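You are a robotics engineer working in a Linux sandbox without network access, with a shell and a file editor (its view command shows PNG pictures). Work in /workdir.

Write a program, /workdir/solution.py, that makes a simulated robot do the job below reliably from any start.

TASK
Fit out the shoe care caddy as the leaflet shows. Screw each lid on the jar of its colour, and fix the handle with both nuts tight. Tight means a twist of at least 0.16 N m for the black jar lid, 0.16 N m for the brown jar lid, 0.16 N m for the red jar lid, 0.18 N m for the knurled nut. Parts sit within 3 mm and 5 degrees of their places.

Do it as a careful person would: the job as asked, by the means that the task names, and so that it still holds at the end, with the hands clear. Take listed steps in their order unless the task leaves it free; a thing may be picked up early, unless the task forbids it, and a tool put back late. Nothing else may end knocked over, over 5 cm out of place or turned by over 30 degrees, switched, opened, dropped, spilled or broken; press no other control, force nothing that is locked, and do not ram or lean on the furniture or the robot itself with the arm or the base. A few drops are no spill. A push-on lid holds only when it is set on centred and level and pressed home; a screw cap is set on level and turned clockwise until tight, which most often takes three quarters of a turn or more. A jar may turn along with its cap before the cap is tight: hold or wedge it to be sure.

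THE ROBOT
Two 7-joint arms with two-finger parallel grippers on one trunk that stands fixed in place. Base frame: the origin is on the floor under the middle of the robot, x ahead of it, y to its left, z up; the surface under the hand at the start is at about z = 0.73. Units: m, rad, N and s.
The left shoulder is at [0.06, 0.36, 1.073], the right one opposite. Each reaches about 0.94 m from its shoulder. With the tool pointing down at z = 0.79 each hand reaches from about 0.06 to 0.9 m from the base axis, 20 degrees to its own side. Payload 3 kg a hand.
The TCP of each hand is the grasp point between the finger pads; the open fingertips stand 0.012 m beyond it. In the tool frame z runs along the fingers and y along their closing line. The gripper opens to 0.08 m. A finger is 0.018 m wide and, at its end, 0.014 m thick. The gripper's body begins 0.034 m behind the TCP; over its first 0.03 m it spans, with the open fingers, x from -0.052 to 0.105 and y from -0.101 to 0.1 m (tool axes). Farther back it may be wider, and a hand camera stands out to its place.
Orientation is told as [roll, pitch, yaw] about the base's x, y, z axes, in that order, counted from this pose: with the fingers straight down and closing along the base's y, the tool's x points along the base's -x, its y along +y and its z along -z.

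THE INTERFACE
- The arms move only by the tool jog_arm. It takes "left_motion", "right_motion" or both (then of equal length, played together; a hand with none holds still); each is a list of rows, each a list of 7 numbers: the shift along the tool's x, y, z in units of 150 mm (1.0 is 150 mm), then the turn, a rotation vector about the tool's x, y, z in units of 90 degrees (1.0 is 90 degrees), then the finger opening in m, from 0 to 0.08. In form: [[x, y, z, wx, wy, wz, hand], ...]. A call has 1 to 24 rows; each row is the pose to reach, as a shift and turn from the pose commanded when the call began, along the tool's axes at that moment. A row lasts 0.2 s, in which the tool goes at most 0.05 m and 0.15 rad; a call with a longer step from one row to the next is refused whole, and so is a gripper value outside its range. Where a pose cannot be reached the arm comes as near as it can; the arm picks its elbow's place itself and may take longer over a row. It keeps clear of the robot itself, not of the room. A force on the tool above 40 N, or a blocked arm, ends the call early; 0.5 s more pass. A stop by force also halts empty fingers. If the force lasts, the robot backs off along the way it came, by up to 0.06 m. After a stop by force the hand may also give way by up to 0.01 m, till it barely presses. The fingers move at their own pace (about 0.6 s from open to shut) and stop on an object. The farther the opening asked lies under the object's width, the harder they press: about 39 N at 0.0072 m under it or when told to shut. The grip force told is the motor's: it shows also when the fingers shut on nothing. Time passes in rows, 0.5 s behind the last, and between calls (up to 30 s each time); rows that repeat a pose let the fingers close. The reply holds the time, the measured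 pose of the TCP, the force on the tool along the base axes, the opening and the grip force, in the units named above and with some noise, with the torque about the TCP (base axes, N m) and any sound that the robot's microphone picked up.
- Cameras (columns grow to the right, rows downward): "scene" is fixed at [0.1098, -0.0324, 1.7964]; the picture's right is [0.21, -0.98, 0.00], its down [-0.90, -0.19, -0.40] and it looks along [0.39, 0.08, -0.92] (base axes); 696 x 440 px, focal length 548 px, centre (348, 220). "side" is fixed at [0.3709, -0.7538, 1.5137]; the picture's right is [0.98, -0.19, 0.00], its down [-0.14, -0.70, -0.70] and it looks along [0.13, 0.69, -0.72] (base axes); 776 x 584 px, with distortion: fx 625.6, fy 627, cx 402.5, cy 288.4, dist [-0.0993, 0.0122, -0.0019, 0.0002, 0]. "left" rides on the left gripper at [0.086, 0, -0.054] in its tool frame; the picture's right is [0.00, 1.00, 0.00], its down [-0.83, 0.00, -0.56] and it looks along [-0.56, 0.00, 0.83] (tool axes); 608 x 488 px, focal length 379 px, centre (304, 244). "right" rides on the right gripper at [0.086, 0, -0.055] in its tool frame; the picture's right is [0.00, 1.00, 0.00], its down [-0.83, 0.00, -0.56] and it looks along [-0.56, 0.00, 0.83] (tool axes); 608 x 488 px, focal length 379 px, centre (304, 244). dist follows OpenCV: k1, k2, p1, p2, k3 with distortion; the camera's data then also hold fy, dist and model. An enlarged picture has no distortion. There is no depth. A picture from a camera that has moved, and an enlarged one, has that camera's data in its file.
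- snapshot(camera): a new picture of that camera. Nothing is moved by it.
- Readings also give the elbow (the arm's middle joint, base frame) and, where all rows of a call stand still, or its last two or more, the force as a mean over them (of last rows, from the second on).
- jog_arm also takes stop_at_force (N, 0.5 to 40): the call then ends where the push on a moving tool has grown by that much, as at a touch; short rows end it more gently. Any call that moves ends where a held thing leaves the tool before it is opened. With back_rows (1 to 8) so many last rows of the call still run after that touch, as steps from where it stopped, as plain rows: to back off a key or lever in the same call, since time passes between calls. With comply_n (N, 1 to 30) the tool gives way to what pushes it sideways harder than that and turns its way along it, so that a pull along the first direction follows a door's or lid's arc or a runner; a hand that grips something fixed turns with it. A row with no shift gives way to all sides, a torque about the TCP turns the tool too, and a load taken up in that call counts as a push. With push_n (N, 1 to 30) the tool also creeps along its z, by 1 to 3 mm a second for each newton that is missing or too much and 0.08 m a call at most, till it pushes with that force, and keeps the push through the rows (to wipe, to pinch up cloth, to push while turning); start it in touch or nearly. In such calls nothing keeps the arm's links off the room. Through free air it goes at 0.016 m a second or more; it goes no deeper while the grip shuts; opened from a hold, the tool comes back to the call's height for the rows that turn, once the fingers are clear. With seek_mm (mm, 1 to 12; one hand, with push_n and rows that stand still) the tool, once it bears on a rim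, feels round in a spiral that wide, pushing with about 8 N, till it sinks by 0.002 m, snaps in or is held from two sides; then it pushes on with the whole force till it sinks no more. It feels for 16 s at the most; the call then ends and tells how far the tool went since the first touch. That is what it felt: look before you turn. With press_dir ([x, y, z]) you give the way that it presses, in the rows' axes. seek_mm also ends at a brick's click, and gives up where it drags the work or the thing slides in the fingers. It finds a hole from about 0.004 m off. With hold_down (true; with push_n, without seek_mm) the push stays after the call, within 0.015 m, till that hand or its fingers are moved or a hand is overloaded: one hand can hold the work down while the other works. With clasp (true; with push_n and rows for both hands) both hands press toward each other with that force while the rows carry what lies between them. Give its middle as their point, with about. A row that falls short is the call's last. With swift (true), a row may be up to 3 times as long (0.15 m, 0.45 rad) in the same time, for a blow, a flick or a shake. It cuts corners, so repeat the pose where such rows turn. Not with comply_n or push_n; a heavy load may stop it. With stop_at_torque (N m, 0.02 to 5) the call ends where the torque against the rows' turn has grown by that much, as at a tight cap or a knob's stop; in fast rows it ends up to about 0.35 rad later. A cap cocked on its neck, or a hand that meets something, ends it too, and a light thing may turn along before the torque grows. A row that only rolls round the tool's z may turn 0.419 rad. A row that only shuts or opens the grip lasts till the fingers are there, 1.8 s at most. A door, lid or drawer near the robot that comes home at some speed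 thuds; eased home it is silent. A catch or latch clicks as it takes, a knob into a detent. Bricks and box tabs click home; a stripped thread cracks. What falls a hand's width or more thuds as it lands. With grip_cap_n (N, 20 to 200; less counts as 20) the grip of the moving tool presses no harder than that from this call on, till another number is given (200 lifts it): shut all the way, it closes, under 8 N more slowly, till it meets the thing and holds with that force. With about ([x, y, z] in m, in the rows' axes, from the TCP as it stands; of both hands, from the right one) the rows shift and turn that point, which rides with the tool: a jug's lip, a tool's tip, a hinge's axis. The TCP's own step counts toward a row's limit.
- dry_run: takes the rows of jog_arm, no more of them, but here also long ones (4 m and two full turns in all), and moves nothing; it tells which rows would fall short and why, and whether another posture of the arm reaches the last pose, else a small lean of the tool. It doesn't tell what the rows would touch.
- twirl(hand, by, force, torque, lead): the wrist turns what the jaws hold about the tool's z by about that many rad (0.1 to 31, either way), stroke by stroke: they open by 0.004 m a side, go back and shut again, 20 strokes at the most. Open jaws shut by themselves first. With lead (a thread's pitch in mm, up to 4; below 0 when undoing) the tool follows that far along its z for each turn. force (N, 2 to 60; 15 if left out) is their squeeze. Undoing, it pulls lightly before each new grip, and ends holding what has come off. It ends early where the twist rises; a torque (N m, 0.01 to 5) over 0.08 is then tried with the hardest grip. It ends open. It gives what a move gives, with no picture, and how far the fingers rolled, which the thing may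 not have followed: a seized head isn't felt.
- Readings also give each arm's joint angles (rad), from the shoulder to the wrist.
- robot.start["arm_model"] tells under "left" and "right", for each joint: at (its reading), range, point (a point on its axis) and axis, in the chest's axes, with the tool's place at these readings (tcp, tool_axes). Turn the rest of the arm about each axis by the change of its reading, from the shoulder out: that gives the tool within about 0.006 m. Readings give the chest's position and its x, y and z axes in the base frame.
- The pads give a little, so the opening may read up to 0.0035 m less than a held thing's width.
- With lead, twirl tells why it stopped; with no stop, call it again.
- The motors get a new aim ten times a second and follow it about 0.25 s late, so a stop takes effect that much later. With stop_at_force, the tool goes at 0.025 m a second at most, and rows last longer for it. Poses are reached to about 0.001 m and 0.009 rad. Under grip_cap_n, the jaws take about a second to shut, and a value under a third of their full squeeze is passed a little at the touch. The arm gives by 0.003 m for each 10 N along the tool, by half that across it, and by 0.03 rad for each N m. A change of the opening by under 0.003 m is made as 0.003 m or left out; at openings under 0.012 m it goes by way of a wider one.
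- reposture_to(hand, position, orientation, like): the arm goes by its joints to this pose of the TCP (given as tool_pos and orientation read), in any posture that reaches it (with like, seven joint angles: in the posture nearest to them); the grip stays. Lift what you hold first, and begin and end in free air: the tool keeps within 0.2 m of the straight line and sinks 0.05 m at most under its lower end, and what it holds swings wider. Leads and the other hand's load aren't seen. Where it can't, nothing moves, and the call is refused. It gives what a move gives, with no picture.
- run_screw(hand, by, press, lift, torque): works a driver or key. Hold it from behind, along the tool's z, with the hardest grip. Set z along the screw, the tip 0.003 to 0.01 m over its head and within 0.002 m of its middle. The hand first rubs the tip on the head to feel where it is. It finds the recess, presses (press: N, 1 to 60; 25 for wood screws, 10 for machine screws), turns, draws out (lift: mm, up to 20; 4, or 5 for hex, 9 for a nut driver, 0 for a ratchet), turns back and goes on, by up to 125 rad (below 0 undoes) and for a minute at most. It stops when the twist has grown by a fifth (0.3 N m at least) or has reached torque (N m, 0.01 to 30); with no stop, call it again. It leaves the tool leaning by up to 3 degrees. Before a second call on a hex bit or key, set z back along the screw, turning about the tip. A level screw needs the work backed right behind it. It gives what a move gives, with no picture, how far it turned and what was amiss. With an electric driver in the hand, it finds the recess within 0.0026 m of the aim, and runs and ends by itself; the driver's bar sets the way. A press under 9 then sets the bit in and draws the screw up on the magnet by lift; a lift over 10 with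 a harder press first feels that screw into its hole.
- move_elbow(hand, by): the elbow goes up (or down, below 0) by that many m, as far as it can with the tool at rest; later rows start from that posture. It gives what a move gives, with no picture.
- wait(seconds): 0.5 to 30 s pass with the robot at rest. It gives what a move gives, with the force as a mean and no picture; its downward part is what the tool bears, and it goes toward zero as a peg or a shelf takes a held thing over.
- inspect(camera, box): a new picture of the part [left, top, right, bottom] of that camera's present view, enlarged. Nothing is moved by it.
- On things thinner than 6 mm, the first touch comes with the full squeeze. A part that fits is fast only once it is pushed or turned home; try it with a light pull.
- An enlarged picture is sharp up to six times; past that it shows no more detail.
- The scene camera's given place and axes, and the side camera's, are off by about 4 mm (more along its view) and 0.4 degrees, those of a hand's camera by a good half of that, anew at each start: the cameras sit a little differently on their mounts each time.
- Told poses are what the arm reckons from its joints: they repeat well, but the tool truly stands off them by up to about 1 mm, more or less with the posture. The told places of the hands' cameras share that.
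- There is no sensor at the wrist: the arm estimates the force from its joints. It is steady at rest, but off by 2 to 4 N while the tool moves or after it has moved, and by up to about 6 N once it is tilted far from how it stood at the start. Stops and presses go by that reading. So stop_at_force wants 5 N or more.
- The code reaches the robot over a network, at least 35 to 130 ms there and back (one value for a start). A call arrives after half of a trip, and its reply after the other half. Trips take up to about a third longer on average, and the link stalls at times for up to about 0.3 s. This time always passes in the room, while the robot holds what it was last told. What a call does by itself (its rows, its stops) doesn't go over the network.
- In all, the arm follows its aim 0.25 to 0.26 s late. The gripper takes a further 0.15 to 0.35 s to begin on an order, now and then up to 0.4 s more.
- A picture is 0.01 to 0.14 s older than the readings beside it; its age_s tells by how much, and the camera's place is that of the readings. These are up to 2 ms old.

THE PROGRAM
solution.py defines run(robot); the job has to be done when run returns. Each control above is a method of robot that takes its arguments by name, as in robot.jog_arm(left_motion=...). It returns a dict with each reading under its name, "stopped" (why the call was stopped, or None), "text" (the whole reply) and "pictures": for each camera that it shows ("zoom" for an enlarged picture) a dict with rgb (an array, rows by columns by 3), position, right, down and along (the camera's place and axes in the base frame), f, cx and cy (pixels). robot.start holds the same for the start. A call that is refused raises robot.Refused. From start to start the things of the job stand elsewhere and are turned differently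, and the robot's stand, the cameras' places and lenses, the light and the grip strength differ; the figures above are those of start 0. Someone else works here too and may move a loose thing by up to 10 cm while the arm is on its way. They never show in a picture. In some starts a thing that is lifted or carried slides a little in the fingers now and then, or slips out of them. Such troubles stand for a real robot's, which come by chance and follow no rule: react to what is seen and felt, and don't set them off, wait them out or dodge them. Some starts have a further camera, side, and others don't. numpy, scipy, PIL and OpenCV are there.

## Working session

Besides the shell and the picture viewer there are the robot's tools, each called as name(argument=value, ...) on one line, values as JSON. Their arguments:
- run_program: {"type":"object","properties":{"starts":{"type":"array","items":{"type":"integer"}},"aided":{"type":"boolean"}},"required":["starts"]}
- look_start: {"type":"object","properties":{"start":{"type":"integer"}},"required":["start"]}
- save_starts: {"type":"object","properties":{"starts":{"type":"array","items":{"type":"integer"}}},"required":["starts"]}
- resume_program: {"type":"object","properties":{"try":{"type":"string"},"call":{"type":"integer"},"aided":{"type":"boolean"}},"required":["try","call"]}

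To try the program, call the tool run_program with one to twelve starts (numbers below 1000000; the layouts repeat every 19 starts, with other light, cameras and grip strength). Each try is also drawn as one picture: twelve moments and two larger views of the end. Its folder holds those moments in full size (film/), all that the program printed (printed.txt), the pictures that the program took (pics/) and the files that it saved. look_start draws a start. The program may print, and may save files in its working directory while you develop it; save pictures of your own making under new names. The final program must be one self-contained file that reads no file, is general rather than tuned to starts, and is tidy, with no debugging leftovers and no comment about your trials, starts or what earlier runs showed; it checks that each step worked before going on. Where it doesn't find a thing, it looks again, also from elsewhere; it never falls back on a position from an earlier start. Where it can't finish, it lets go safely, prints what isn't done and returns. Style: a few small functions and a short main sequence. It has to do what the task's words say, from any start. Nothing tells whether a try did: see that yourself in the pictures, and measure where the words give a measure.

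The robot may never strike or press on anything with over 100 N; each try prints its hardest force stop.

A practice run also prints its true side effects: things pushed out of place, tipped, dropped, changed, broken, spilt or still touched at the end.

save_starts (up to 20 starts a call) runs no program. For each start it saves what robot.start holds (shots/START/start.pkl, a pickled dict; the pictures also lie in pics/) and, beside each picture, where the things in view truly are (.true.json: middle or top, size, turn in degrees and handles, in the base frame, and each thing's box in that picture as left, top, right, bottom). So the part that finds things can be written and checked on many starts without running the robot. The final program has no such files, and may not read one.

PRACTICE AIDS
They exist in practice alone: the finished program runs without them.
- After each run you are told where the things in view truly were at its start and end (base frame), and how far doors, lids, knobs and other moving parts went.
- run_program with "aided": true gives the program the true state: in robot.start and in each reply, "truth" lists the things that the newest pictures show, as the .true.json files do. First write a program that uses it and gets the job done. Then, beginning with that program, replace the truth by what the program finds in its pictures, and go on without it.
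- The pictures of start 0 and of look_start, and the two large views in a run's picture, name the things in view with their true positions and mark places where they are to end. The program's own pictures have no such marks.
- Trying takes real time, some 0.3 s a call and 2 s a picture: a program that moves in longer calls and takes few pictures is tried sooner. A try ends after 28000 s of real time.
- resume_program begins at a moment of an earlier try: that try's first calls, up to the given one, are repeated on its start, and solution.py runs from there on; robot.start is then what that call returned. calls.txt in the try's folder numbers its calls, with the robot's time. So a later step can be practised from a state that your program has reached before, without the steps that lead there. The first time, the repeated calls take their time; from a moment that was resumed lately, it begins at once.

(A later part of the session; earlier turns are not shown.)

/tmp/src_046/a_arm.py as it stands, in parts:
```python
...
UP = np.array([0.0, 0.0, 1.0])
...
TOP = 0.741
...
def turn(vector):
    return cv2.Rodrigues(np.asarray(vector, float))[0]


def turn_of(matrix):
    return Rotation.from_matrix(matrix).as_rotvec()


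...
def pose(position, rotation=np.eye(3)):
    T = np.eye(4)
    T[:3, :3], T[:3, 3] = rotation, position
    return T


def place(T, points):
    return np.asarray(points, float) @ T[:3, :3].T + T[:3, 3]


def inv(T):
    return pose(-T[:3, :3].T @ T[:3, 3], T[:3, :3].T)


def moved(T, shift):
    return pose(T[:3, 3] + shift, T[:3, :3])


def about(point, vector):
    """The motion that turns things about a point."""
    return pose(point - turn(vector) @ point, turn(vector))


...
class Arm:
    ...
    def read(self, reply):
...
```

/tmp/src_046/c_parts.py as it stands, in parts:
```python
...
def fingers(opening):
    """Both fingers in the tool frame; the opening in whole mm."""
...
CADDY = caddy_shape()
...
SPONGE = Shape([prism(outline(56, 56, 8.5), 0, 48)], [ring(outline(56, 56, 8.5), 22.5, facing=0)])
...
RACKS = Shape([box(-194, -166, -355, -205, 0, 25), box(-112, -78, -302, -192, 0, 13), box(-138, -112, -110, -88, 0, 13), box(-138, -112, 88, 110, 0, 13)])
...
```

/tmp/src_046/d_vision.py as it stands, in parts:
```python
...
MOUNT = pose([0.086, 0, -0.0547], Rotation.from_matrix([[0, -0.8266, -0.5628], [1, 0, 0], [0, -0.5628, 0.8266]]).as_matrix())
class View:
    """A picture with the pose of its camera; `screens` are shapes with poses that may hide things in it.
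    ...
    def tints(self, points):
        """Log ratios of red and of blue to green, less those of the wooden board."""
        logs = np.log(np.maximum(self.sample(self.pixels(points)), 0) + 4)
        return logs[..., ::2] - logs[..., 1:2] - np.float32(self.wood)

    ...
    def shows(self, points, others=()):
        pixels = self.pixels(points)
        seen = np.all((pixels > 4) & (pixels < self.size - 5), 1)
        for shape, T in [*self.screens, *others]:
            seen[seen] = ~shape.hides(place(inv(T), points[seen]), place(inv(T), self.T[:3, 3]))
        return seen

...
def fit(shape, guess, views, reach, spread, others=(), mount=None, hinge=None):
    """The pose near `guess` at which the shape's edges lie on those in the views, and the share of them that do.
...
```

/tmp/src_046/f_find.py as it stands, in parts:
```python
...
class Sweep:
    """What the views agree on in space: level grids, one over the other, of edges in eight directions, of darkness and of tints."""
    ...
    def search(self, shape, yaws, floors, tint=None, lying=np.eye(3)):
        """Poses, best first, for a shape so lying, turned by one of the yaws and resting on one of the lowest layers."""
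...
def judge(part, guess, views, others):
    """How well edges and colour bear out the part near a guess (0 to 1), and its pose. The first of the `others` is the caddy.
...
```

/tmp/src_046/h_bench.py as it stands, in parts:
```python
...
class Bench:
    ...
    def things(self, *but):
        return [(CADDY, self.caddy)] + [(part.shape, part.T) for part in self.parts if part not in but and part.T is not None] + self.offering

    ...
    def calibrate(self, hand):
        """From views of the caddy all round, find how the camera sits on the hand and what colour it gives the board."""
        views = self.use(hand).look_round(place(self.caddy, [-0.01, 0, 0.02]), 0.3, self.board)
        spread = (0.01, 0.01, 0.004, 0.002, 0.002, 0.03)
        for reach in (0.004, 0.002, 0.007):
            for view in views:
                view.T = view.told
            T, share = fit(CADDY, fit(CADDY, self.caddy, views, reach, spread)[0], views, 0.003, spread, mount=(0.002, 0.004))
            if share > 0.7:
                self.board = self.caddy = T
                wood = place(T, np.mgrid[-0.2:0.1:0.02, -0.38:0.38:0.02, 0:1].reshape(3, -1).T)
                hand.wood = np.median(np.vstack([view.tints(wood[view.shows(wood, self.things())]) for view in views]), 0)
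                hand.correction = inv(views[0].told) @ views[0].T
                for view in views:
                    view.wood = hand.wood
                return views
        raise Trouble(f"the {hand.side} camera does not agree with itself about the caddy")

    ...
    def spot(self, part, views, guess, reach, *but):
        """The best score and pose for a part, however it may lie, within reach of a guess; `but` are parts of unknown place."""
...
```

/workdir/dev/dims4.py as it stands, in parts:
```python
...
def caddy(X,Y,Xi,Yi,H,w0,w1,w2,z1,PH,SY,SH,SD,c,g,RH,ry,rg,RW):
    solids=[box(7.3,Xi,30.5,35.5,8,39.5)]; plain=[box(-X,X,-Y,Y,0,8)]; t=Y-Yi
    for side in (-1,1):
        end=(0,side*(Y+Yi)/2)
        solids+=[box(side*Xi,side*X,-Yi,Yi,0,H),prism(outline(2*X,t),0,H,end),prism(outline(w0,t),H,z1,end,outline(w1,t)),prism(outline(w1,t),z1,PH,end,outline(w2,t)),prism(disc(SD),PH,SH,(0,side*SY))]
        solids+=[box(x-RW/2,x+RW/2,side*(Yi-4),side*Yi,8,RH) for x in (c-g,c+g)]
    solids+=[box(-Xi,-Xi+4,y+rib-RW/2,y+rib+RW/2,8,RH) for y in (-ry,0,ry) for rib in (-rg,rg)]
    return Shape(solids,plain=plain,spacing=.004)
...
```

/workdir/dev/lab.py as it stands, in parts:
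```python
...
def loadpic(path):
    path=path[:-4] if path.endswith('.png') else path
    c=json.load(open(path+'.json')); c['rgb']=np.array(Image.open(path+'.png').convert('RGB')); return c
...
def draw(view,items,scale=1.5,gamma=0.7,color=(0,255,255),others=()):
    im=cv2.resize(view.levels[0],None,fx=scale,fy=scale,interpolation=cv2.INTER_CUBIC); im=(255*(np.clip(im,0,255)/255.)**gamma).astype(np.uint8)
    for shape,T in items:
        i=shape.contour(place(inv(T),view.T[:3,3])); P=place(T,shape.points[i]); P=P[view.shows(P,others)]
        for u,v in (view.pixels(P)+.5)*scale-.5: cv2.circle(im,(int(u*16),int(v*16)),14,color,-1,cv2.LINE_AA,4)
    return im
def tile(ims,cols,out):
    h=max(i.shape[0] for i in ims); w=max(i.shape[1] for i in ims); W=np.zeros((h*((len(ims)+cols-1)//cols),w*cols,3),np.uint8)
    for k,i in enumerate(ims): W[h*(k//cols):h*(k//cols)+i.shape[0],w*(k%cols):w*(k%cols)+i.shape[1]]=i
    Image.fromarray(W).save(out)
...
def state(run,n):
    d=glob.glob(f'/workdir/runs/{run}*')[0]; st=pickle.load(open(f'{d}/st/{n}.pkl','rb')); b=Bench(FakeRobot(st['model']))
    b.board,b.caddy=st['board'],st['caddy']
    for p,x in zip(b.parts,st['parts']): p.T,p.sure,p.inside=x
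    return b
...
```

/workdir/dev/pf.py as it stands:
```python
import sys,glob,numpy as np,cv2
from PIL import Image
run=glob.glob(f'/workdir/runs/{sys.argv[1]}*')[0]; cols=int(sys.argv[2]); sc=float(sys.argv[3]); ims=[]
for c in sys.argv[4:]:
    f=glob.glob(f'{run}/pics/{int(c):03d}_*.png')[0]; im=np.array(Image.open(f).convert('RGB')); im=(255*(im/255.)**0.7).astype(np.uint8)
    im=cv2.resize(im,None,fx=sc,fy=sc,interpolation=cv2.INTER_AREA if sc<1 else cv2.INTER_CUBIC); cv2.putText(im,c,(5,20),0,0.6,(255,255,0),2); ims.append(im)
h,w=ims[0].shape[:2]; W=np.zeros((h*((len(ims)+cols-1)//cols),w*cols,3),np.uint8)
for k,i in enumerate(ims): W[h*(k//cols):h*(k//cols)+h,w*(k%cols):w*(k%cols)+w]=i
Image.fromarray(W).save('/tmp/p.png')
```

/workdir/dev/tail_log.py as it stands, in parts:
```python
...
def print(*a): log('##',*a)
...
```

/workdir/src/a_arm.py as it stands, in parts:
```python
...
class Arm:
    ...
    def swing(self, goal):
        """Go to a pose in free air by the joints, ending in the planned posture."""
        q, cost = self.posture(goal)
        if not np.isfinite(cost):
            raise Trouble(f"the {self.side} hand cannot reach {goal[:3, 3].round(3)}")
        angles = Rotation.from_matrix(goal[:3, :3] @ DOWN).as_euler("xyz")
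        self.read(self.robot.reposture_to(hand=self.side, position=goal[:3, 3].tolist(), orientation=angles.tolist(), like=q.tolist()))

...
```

View /tmp/p.png

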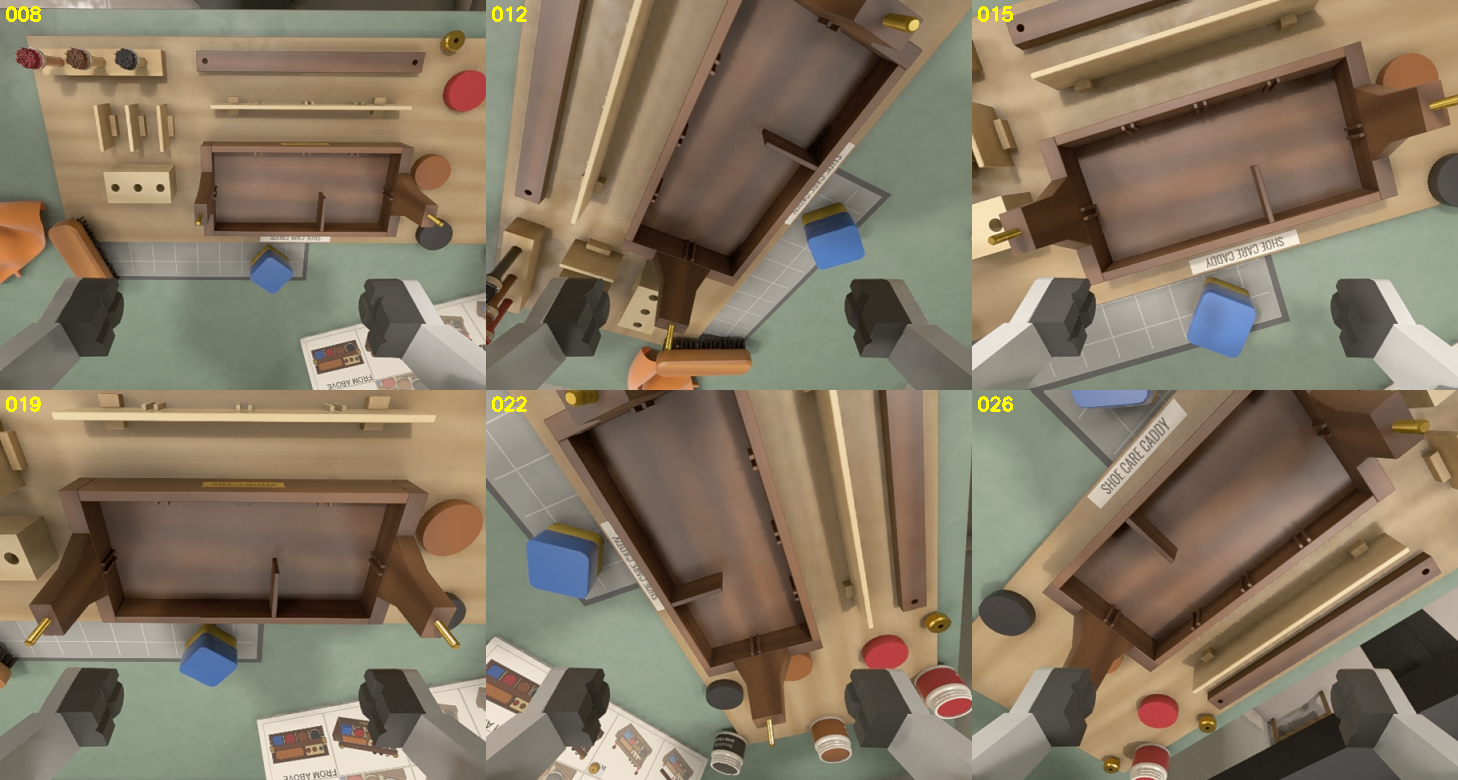

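View /workdir/runs/046_start138/film.png

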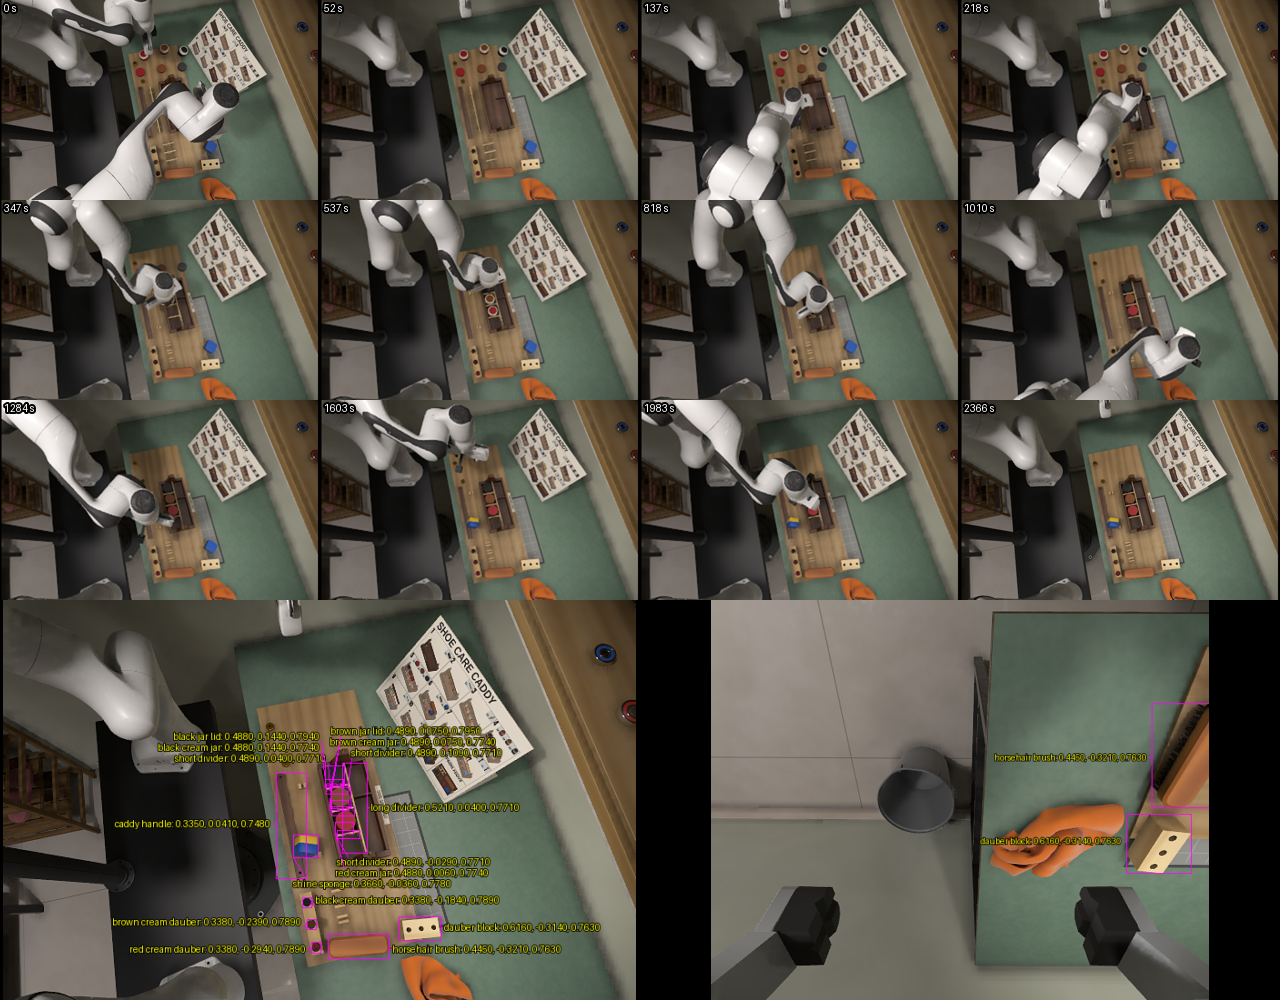

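```bash
cd /workdir/dev; export PYTHONPATH=.:$PYTHONPATH OMP_NUM_THREADS=1; cat > t_c137.py <<'E'
from lab import *
D='/workdir/runs/046_start137/'
def V(n):
    v=View(loadpic(glob.glob(f'{D}pics/{n:03d}_*.png')[0])); v.screens=[(fingers(80),v.told@inv(MOUNT))]; return v
views=[V(8)]
guesses = Sweep(views, [0.25, -0.4, TOP], [0.9, 0.4, TOP]).search(CADDY, np.arange(-0.6, 0.61, 0.03), 1)
res=[fit(CADDY, T, views, 0.005, (0.01, 0.01, 0.001, 0.002, 0.002, 0.05))[::-1] for T in guesses[:4]]
for s,T in res: print(round(s,2),T[:3,3],turn_of(T[:3,:3]))
c=max(res,key=first)[1]; views=[V(n) for n in (12,15,19,22,26)]; spread = (0.01, 0.01, 0.004, 0.002, 0.002, 0.03)
for reach in (.004,.002,.007):
    for v in views: v.T=v.told
    A,s0=fit(CADDY,c,views,reach,spread); T,s=fit(CADDY,A,views,.003,spread,mount=(.002,.004)); C=inv(views[0].told)@views[0].T
    print(reach,round(s0,2),A[:3,3],round(s,2),T[:3,3],C[:3,3]*1000,turn_of(C[:3,:3])*1000,[round(fit(CADDY,T,[v],.0005,(1e-6,1e-6))[1],2) for v in views])
    for k in range(3):
        T,s=fit(CADDY,T,views,.003,spread,mount=(.002,.004)); C=inv(views[0].told)@views[0].T; print('   again',round(s,2),T[:3,3],C[:3,3]*1000,turn_of(C[:3,:3])*1000)
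E
python3 t_c137.py; cd ..; cat runs/046_start138/calls.txt | awk '$2>960 && $2<1480' | tr '\n' ';' | sed 's/ s / /g; s/_arm//g; s/osture_to//g; s/shot//g' | cut -c1-3600; echo; ls runs/046_start138/pics | grep png | sort -n | awk -F_ '$1>500 && $1<800' | tr '\n' ' ' | sed 's/.png//g'
```

```text
0.87 [0.5651 0.0903 0.7426] [ 0.0005  0.0005 -0.0049]
0.46 [0.5576 0.0758 0.7407] [-0.0004  0.0006  0.0018]
0.4 [0.5616 0.1071 0.7413] [ 0.0005 -0.0002 -0.044 ]
0.34 [0.4315 0.0899 0.7413] [ 0.0003  0.0005 -0.0048]
0.004 0.49 [0.5648 0.0909 0.7419] 0.58 [0.5651 0.0901 0.7423] [-1.7085 -1.0351  0.5055] [-4.958   1.8757 -0.8828] [np.float64(0.59), np.float64(0.82), np.float64(0.8), np.float64(0.35), np.float64(0.32)]
   again 0.6 [0.5643 0.0897 0.7425] [-2.1473 -1.5242 -0.4035] [-4.4491  3.0289 -5.9065]
   again 0.6 [0.5643 0.0898 0.7425] [-2.3115 -1.529  -0.383 ] [-4.3868  4.0075 -9.3012]
   again 0.6 [0.5643 0.0898 0.7425] [-2.5301 -1.4927 -0.378 ] [ -4.2705   4.9691 -11.3718]
0.002 0.49 [0.5648 0.0909 0.7419] 0.58 [0.5651 0.0901 0.7423] [-1.7278 -1.047   0.5025] [-5.0067  1.9359 -0.8706] [np.float64(0.59), np.float64(0.82), np.float64(0.81), np.float64(0.35), np.float64(0.32)]
   again 0.59 [0.5647 0.0899 0.7425] [-2.3142 -1.5017 -0.2061] [-5.5351  3.8725 -4.3479]
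   again 0.6 [0.5643 0.0898 0.7425] [-2.2869 -1.6432 -0.3802] [-4.7769  3.8817 -8.7599]
   again 0.6 [0.5643 0.0898 0.7425] [-2.4927 -1.5335 -0.3722] [ -4.4032   4.8336 -11.1179]
0.007 0.49 [0.5648 0.0909 0.7419] 0.58 [0.5651 0.0901 0.7423] [-1.7325 -1.0477  0.4915] [-5.0254  1.9693 -0.9373] [np.float64(0.59), np.float64(0.82), np.float64(0.81), np.float64(0.35), np.float64(0.32)]
   again 0.6 [0.5643 0.0897 0.7425] [-2.0627 -1.5667 -0.3909] [-4.534   2.8024 -6.1607]
   again 0.6 [0.5643 0.0898 0.7425] [-2.3105 -1.5311 -0.3777] [-4.3868  4.0122 -9.3823]
   again 0.6 [0.5643 0.0898 0.7425] [-2.5394 -1.4949 -0.38  ] [ -4.281    5.002  -11.4076]
548 962.0 jog;549 964.3 jog;550 967.3 jog;551 970.9 jog;552 970.9 snap;553 973.4 jog;554 976.0 jog;555 979.5 jog;556 981.9 jog;557 985.2 jog;558 988.8 jog;559 988.9 snap;560 990.4 jog;561 990.5 snap;562 991.8 jog;563 991.9 snap;564 993.2 jog;565 997.0 rep;566 997.9 jog;567 998.0 snap;568 1000.4 rep;569 1001.4 jog;570 1001.4 snap;571 1003.5 rep;572 1004.5 jog;573 1004.5 snap;574 1007.0 rep;575 1008.0 jog;576 1008.0 snap;577 1010.2 rep;578 1011.2 jog;579 1011.2 snap;580 1028.6 jog;581 1034.8 rep;582 1035.7 jog;583 1035.8 snap;584 1038.4 rep;585 1039.3 jog;586 1039.4 snap;587 1041.5 rep;588 1042.4 jog;589 1042.5 snap;590 1045.0 rep;591 1045.9 jog;592 1046.0 snap;593 1048.3 rep;594 1049.2 jog;595 1049.2 snap;596 1054.4 rep;597 1055.3 jog;598 1055.4 snap;599 1058.0 rep;600 1059.0 jog;601 1059.0 snap;602 1060.5 rep;603 1061.5 jog;604 1061.5 snap;605 1064.4 rep;606 1065.4 jog;607 1065.4 snap;608 1067.6 rep;609 1068.7 jog;610 1068.7 snap;611 1104.3 rep;612 1105.2 jog;613 1105.3 snap;614 1107.7 rep;615 1108.7 jog;616 1108.8 snap;617 1110.9 rep;618 1111.8 jog;619 1111.9 snap;620 1114.4 rep;621 1115.3 jog;622 1115.4 snap;623 1117.6 rep;624 1118.5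 jog;625 1118.6 snap;626 1133.0 jog;627 1135.5 rep;628 1136.5 jog;629 1137.2 jog;630 1140.3 rep;631 1141.3 jog;632 1141.3 snap;633 1143.9 rep;634 1144.9 jog;635 1144.9 snap;636 1146.9 rep;637 1147.9 jog;638 1148.1 snap;639 1150.6 rep;640 1151.6 jog;641 1151.7 snap;642 1153.9 rep;643 1154.8 jog;644 1154.9 snap;645 1160.0 rep;646 1160.9 jog;647 1161.0 snap;648 1163.6 rep;649 1164.6 jog;650 1164.6 snap;651 1166.2 rep;652 1167.2 jog;653 1167.2 snap;654 1169.7 rep;655 1170.7 jog;656 1170.7 snap;657 1172.9 rep;658 1173.8 jog;659 1173.9 snap;660 1204.6 jog;661 1208.6 rep;662 1209.6 jog;663 1213.4 rep;664 1214.3 jog;665 1214.4 snap;666 1216.8 rep;667 1217.8 jog;668 1217.9 snap;669 1220.0 rep;670 1221.0 jog;671 1221.0 snap;672 1223.5 rep;673 1224.5 jog;674 1224.5 snap;675 1226.8 rep;676 1227.7 jog;677 1227.8 snap;678 1238.1 jog;679 1240.5 rep;680 1241.5 jog;681 1244.0 rep;682 1245.0 jog;683 1245.1 snap;684 1247.7 rep;685 1248.7 jog;686 1248.7 snap;687 1251.3 rep;688 1252.3 jog;689 1252.3 snap;690 1254.5 rep;691 1255.5 jog;692 1255.5 snap;693 1257.5 rep;694 1258.5 jog;695 1258.5 snap;696 1284.4 rep;697 1285.4 jog;698 1285.5 snap;699 1288.2 rep;700 1289.1 jog;701 1289.2 snap;702 1291.1 rep;703 1292.0 jog;704 1292.1 snap;705 1294.8 rep;706 1295.8 jog;707 1295.8 snap;708 1298.1 rep;709 1299.1 jog;710 1299.1 snap;711 1320.5 jog;712 1323.6 rep;713 1324.6 jog;714 1328.7 rep;715 1329.7 jog;716 1329.8 snap;717 1332.5 rep;718 1333.5 jog;719 1333.5 snap;720 1335.8 rep;721 1336.8 jog;722 1336.9 snap;723 1340.1 rep;724 1341.1 jog;725 1341.1 snap;726 1343.4 rep;727 1344.3 jog;728 1344.4 snap;729 1367.4 rep;730 1368.3 jog;731 1368.4 snap;732 1370.8 rep;733 1371.8 jog;734 1371.8 snap;735 1373.9 rep;736 1374.9 jog;737 1374.9 snap;738 1377.4 rep;739 1378.4 jog;740 1378.4 snap;741 1380.6 rep;742 1381.6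 jog;743 1381.6 snap;744 1412.9 jog;745 1414.7 rep;746 1416.0 jog;747 1416.0 snap;748 1417.2 jog;749 1417.3 snap;750 1420.7 jog;751 1422.9 jog;752 1422.9 snap;753 1439.0 jog;754 1441.6 jog;755 1441.6 snap;756 1442.8 jog;757 1442.8 snap;758 1443.9 jog;759 1446.5 rep;760 1447.5 jog;761 1447.5 snap;762 1448.7 jog;763 1448.7 snap;764 1450.3 jog;765 1451.9 jog;766 1454.8 jog;767 1456.2 jog;768 1457.0 jog;769 1459.6 rep;770 1460.5 jog;771 1463.0 jog;772 1466.0 jog;773 1467.1 jog;774 1470.3 rep;775 1471.3 jog;776 1474.5 rep;777 1475.5 jog;778 1475.5 snap;779 1478.3 rep;780 1479.2 jog;781 1479.3 snap;

505_left 507_left 509_left 513_left 515_left 518_left 521_left 523_left 533_left 537_left 541_left 546_left 550_left 554_left 558_left 563_left 567_left 571_left 575_left 577_left 579_left 586_right 588_right 591_right 595_right 603_right 610_right 612_right 614_right 618_right 621_right 624_right 627_right 631_right 635_right 638_right 641_right 644_right 647_right 650_right 653_right 656_right 660_right 663_right 666_right 669_right 672_right 675_right 678_right 686_left 689_left 692_left 695_left 698_left 701_left 704_left 707_left 710_left 713_left 720_right 723_right 726_right 729_right 732_right 738_left 741_left 744_left 747_left 750_left 754_left 757_left 760_left 763_left 766_left 772_right 775_right 778_right 781_right 784_right 788_right 791_right 794_right 797_right 
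```

```bash
cd /workdir/dev; export PYTHONPATH=.:$PYTHONPATH OMP_NUM_THREADS=1; cat >> t_c137.py <<'E'
print('---')
for r1,r2 in ((0,.003),(0,.006),(.004,.006),(0,.01),(.004,.01)):
    for v in views: v.T=v.told
    A=fit(CADDY,c,views,r1,spread)[0] if r1 else c
    T,s=fit(CADDY,A,views,r2,spread,mount=(.002,.004)); C=inv(views[0].told)@views[0].T
    print(r1,r2,round(s,2),T[:3,3],C[:3,3]*1000,turn_of(C[:3,:3])*1000,[round(float(fit(CADDY,T,[v],.0005,(1e-6,1e-6))[1]),2) for v in views])
for v in views:
    v.T=v.told; T,s=fit(CADDY,c,[v],.006,(.01,.01,.004,.01,.01,.03)); print(round(s,2),T[:3,3],turn_of(T[:3,:3]))
E
python3 t_c137.py | sed -n '/---/,$p'; cat ../runs/046_start137/pics/0{12,15,19,22,26}_right.json | grep -o '"age_s": [0-9.]*' | tr '\n' ' '; cd ..; python3 dev/pf.py 046_start138 5 0.55 603 610 612 614 618 621 624 627 631 $(ls runs/046_start138/pics | grep png | sort -n | awk -F_ '$1>797 {print $1}' | head -16)
```

```text
---
0 0.003 0.58 [0.5651 0.09   0.7423] [-1.9919 -1.2733  0.2972] [-5.6734  2.7838 -1.641 ] [0.59, 0.8, 0.82, 0.35, 0.32]
0 0.006 0.85 [0.5686 0.0914 0.7415] [0.2388 1.5789 2.4941] [-4.7137  2.0629 -6.8872] [0.84, 0.86, 0.87, 0.86, 0.83]
0.004 0.006 0.85 [0.5685 0.0914 0.7415] [0.2645 1.6137 2.4907] [-4.5992  1.9552 -6.7028] [0.84, 0.87, 0.87, 0.86, 0.83]
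0 0.01 0.85 [0.5686 0.0914 0.7415] [0.2341 1.5774 2.4937] [-4.7196  2.0769 -6.8942] [0.84, 0.86, 0.87, 0.86, 0.83]
0.004 0.01 0.85 [0.5685 0.0914 0.7415] [0.2557 1.616  2.4884] [-4.5947  1.981  -6.692 ] [0.84, 0.86, 0.87, 0.86, 0.83]
0.85 [0.566  0.0951 0.7422] [ 0.0077  0.0003 -0.0042]
0.87 [0.5652 0.0916 0.7437] [-0.0017  0.0046 -0.0043]
0.88 [0.5647 0.0909 0.7419] [ 0.0026  0.002  -0.0043]
0.87 [0.5677 0.0875 0.7419] [-0.0043 -0.0001 -0.0049]
0.52 [0.5628 0.0891 0.7422] [-0.0047  0.0053 -0.0038]
"age_s": 0.038 "age_s": 0.047 "age_s": 0.028 "age_s": 0.041 "age_s": 0.046 
```

View /tmp/p.png

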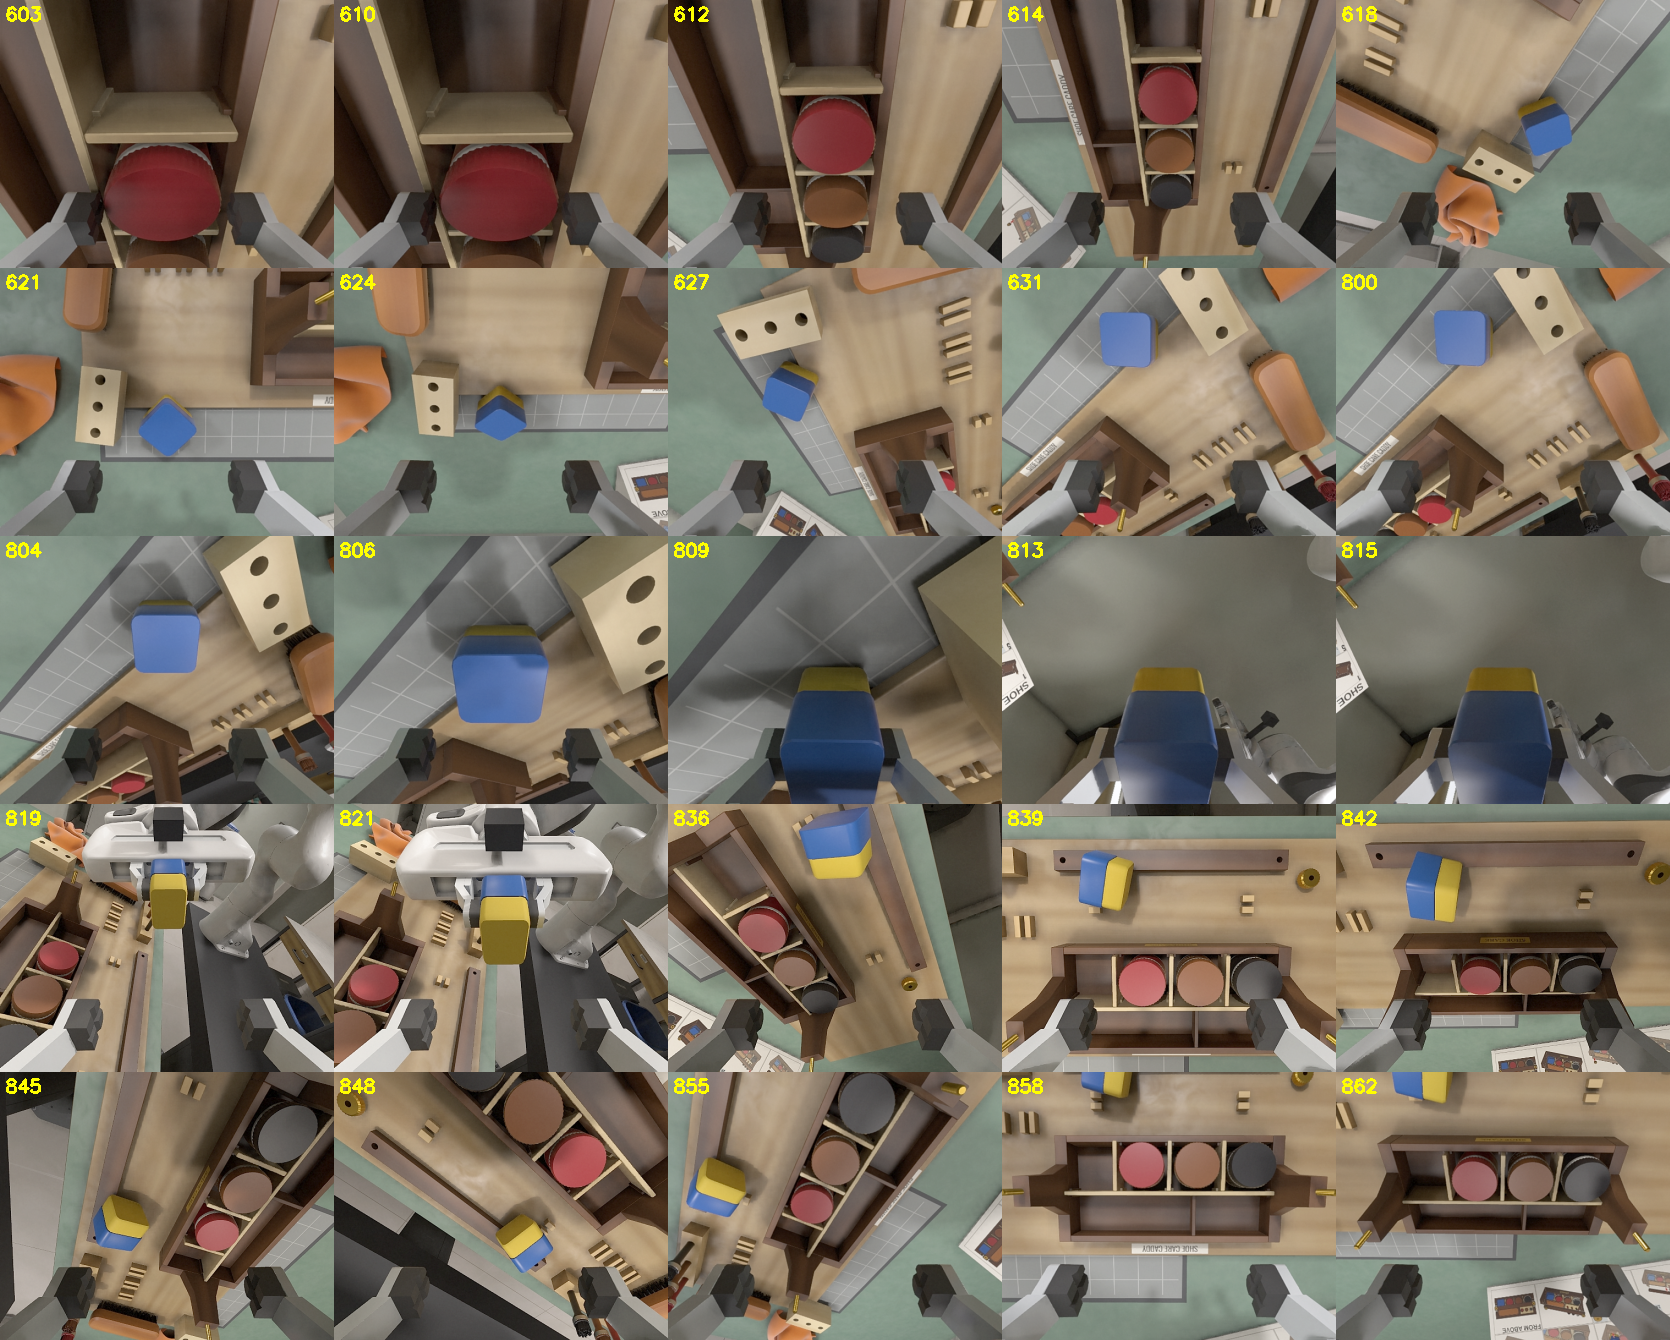

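```bash
cd /workdir; python3 - <<'E'
def sub(p,a,b):
    s=open(p).read(); assert s.count(a)==1,(p,a,s.count(a)); open(p,'w').write(s.replace(a,b))
sub('src/h_bench.py','for reach in (0.004, 0.002, 0.007):','for reach in (0.006, 0.003, 0.01):')
sub('src/h_bench.py','views, 0.003, spread, mount=','views, reach, spread, mount=')
E
cd dev; export PYTHONPATH=.:$PYTHONPATH OMP_NUM_THREADS=1; cat > s138.py <<'E'
from lab import *
D='/workdir/runs/046_start138/'
def V(n,corr=np.eye(4),op=80,wood=(0,0)):
    v=View(loadpic(glob.glob(f'{D}pics/{n:03d}_*.png')[0]),corr,wood=wood); v.screens=[(fingers(op),v.told@inv(MOUNT))]; return v
hands={}; sp=(0.01,0.01,0.004,0.002,0.002,0.03); board=pose([.518,.04,.741]); SV={}
for side in ('right','left'):
    nums=sorted(int(os.path.basename(f).split('_')[0]) for f in glob.glob(D+f'pics/*_{side}.png'))[1+(side=='right'):][:10]
    vs=[V(n) for n in nums[:5]]
    board,sh=fit(CADDY,fit(CADDY,board,vs,.006,sp)[0],vs,.006,sp,mount=(.002,.004)); corr=inv(vs[0].told)@vs[0].T
    pts=place(board,np.mgrid[-0.2:0.1:0.02,-0.38:0.38:0.02,0:1].reshape(3,-1).T)
    wood=np.median(np.vstack([v.tints(pts[v.shows(pts,[(CADDY,board)])]) for v in vs]),0); hands[side]=(corr,wood); SV[side]=nums
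def VS(ns):
    out=[]
    for n in ns:
        side=glob.glob(f'{D}pics/{n:03d}_*.png')[0].split('_')[-1][:-4]; v=V(n,hands[side][0],80,hands[side][1]); v.screens.append((RACKS,board)); out.append(v)
    return out
b=state('044_start134',817); b.board=board; b.caddy=moved(board,[.001,0,0])
for k,p in enumerate(b.parts): p.T=b.caddy@p.spot if k<10 else None; p.inside=p.sure=k<10
b.parts[16].T=pose([.335,.041,.741]); sponge=b.parts[10]; b.right.surveyed=VS(SV['right']); b.left.surveyed=VS(SV['left'])
def show(tag,s,T,vs):
    crown=place(T,SPONGE.crown); print(tag,f'{s:.2f}',place(T,SPONGE.middle),T[:3,2].round(2),'low',round(place(T,SPONGE.cloud)[:,2].min(),4),'share',round(fit(SPONGE,T,vs,.001,(1e-5,1e-5))[1],2),'tint',np.median(np.vstack([v.tints(crown) for v in vs]),0),flush=True)
def one(c):
    ns,g=c; vs=VS(ns); guess=pose(np.array(g)-SPONGE.middle,turn(UP*np.radians(136))); t=time.time()
    s,T=judge(sponge,guess,vs,b.things(sponge)); show(f'{ns[0]} judge',s,T,vs)
    s,T=b.spot(sponge,vs,guess,SPONGE.radius+.06); show(f'{ns[0]} spot {time.time()-t:.0f}s',s,T,vs)
    for ax in ([np.pi,0,0],[np.pi/2,0,0],[0,np.pi/2,0]): show(f'{ns[0]}  flip',*judge(sponge,T@about(SPONGE.middle,ax),vs,b.things(sponge)),vs)
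    return [draw(v,[(SPONGE,T)],.7) for v in vs]
if __name__=='__main__':
    import multiprocessing as mp
    tile(sum(mp.Pool(2).map(one,[((618,621,624,627,631),(.64,-.228,.762)),((836,839,842,845,848),(.366,-.036,.778))],1),[]),5,'/tmp/p.png')
E
python3 s138.py
```

```text
836 judge 0.00 [ 0.3647 -0.038   0.7752] [-0.    0.12  0.99] low 0.7471 share 0.24 tint [-0.0618 -0.4603]
618 judge 0.67 [ 0.6412 -0.2277  0.7609] [ 0.22 -0.    0.97] low 0.7295 share 0.7 tint [-0.7845  0.9436]
836 spot 11s 0.00 [ 0.366 -0.036  0.778] [0. 0. 1.] low 0.754 share 0.18 tint [-0.24    0.3305]
836  flip 0.00 [ 0.3643 -0.0374  0.7761] [ 0.   -0.11 -0.99] low 0.7484 share 0.24 tint [-0.0252 -0.8075]
836  flip 0.11 [ 0.3627 -0.0332  0.783 ] [0.62 0.78 0.01] low 0.7518 share 0.25 tint [ 0.0881 -0.8633]
836  flip 0.00 [ 0.3646 -0.0371  0.7805] [-0.75  0.66 -0.05] low 0.7508 share 0.21 tint [-0.0178 -0.9397]
618 spot 15s 0.67 [ 0.6412 -0.2277  0.7609] [ 0.22 -0.    0.97] low 0.7295 share 0.7 tint [-0.7844  0.9436]
618  flip 0.65 [ 0.6409 -0.2278  0.7609] [-0.23 -0.   -0.97] low 0.7293 share 0.68 tint [-0.4917  0.8066]
618  flip 0.26 [ 0.6433 -0.2268  0.7592] [ 0.72 -0.65 -0.25] low 0.7246 share 0.41 tint [-0.7833  0.9397]
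618  flip 0.29 [ 0.6435 -0.2276  0.7603] [ 0.68  0.72 -0.16] low 0.7271 share 0.39 tint [-0.7745  0.9385]
```

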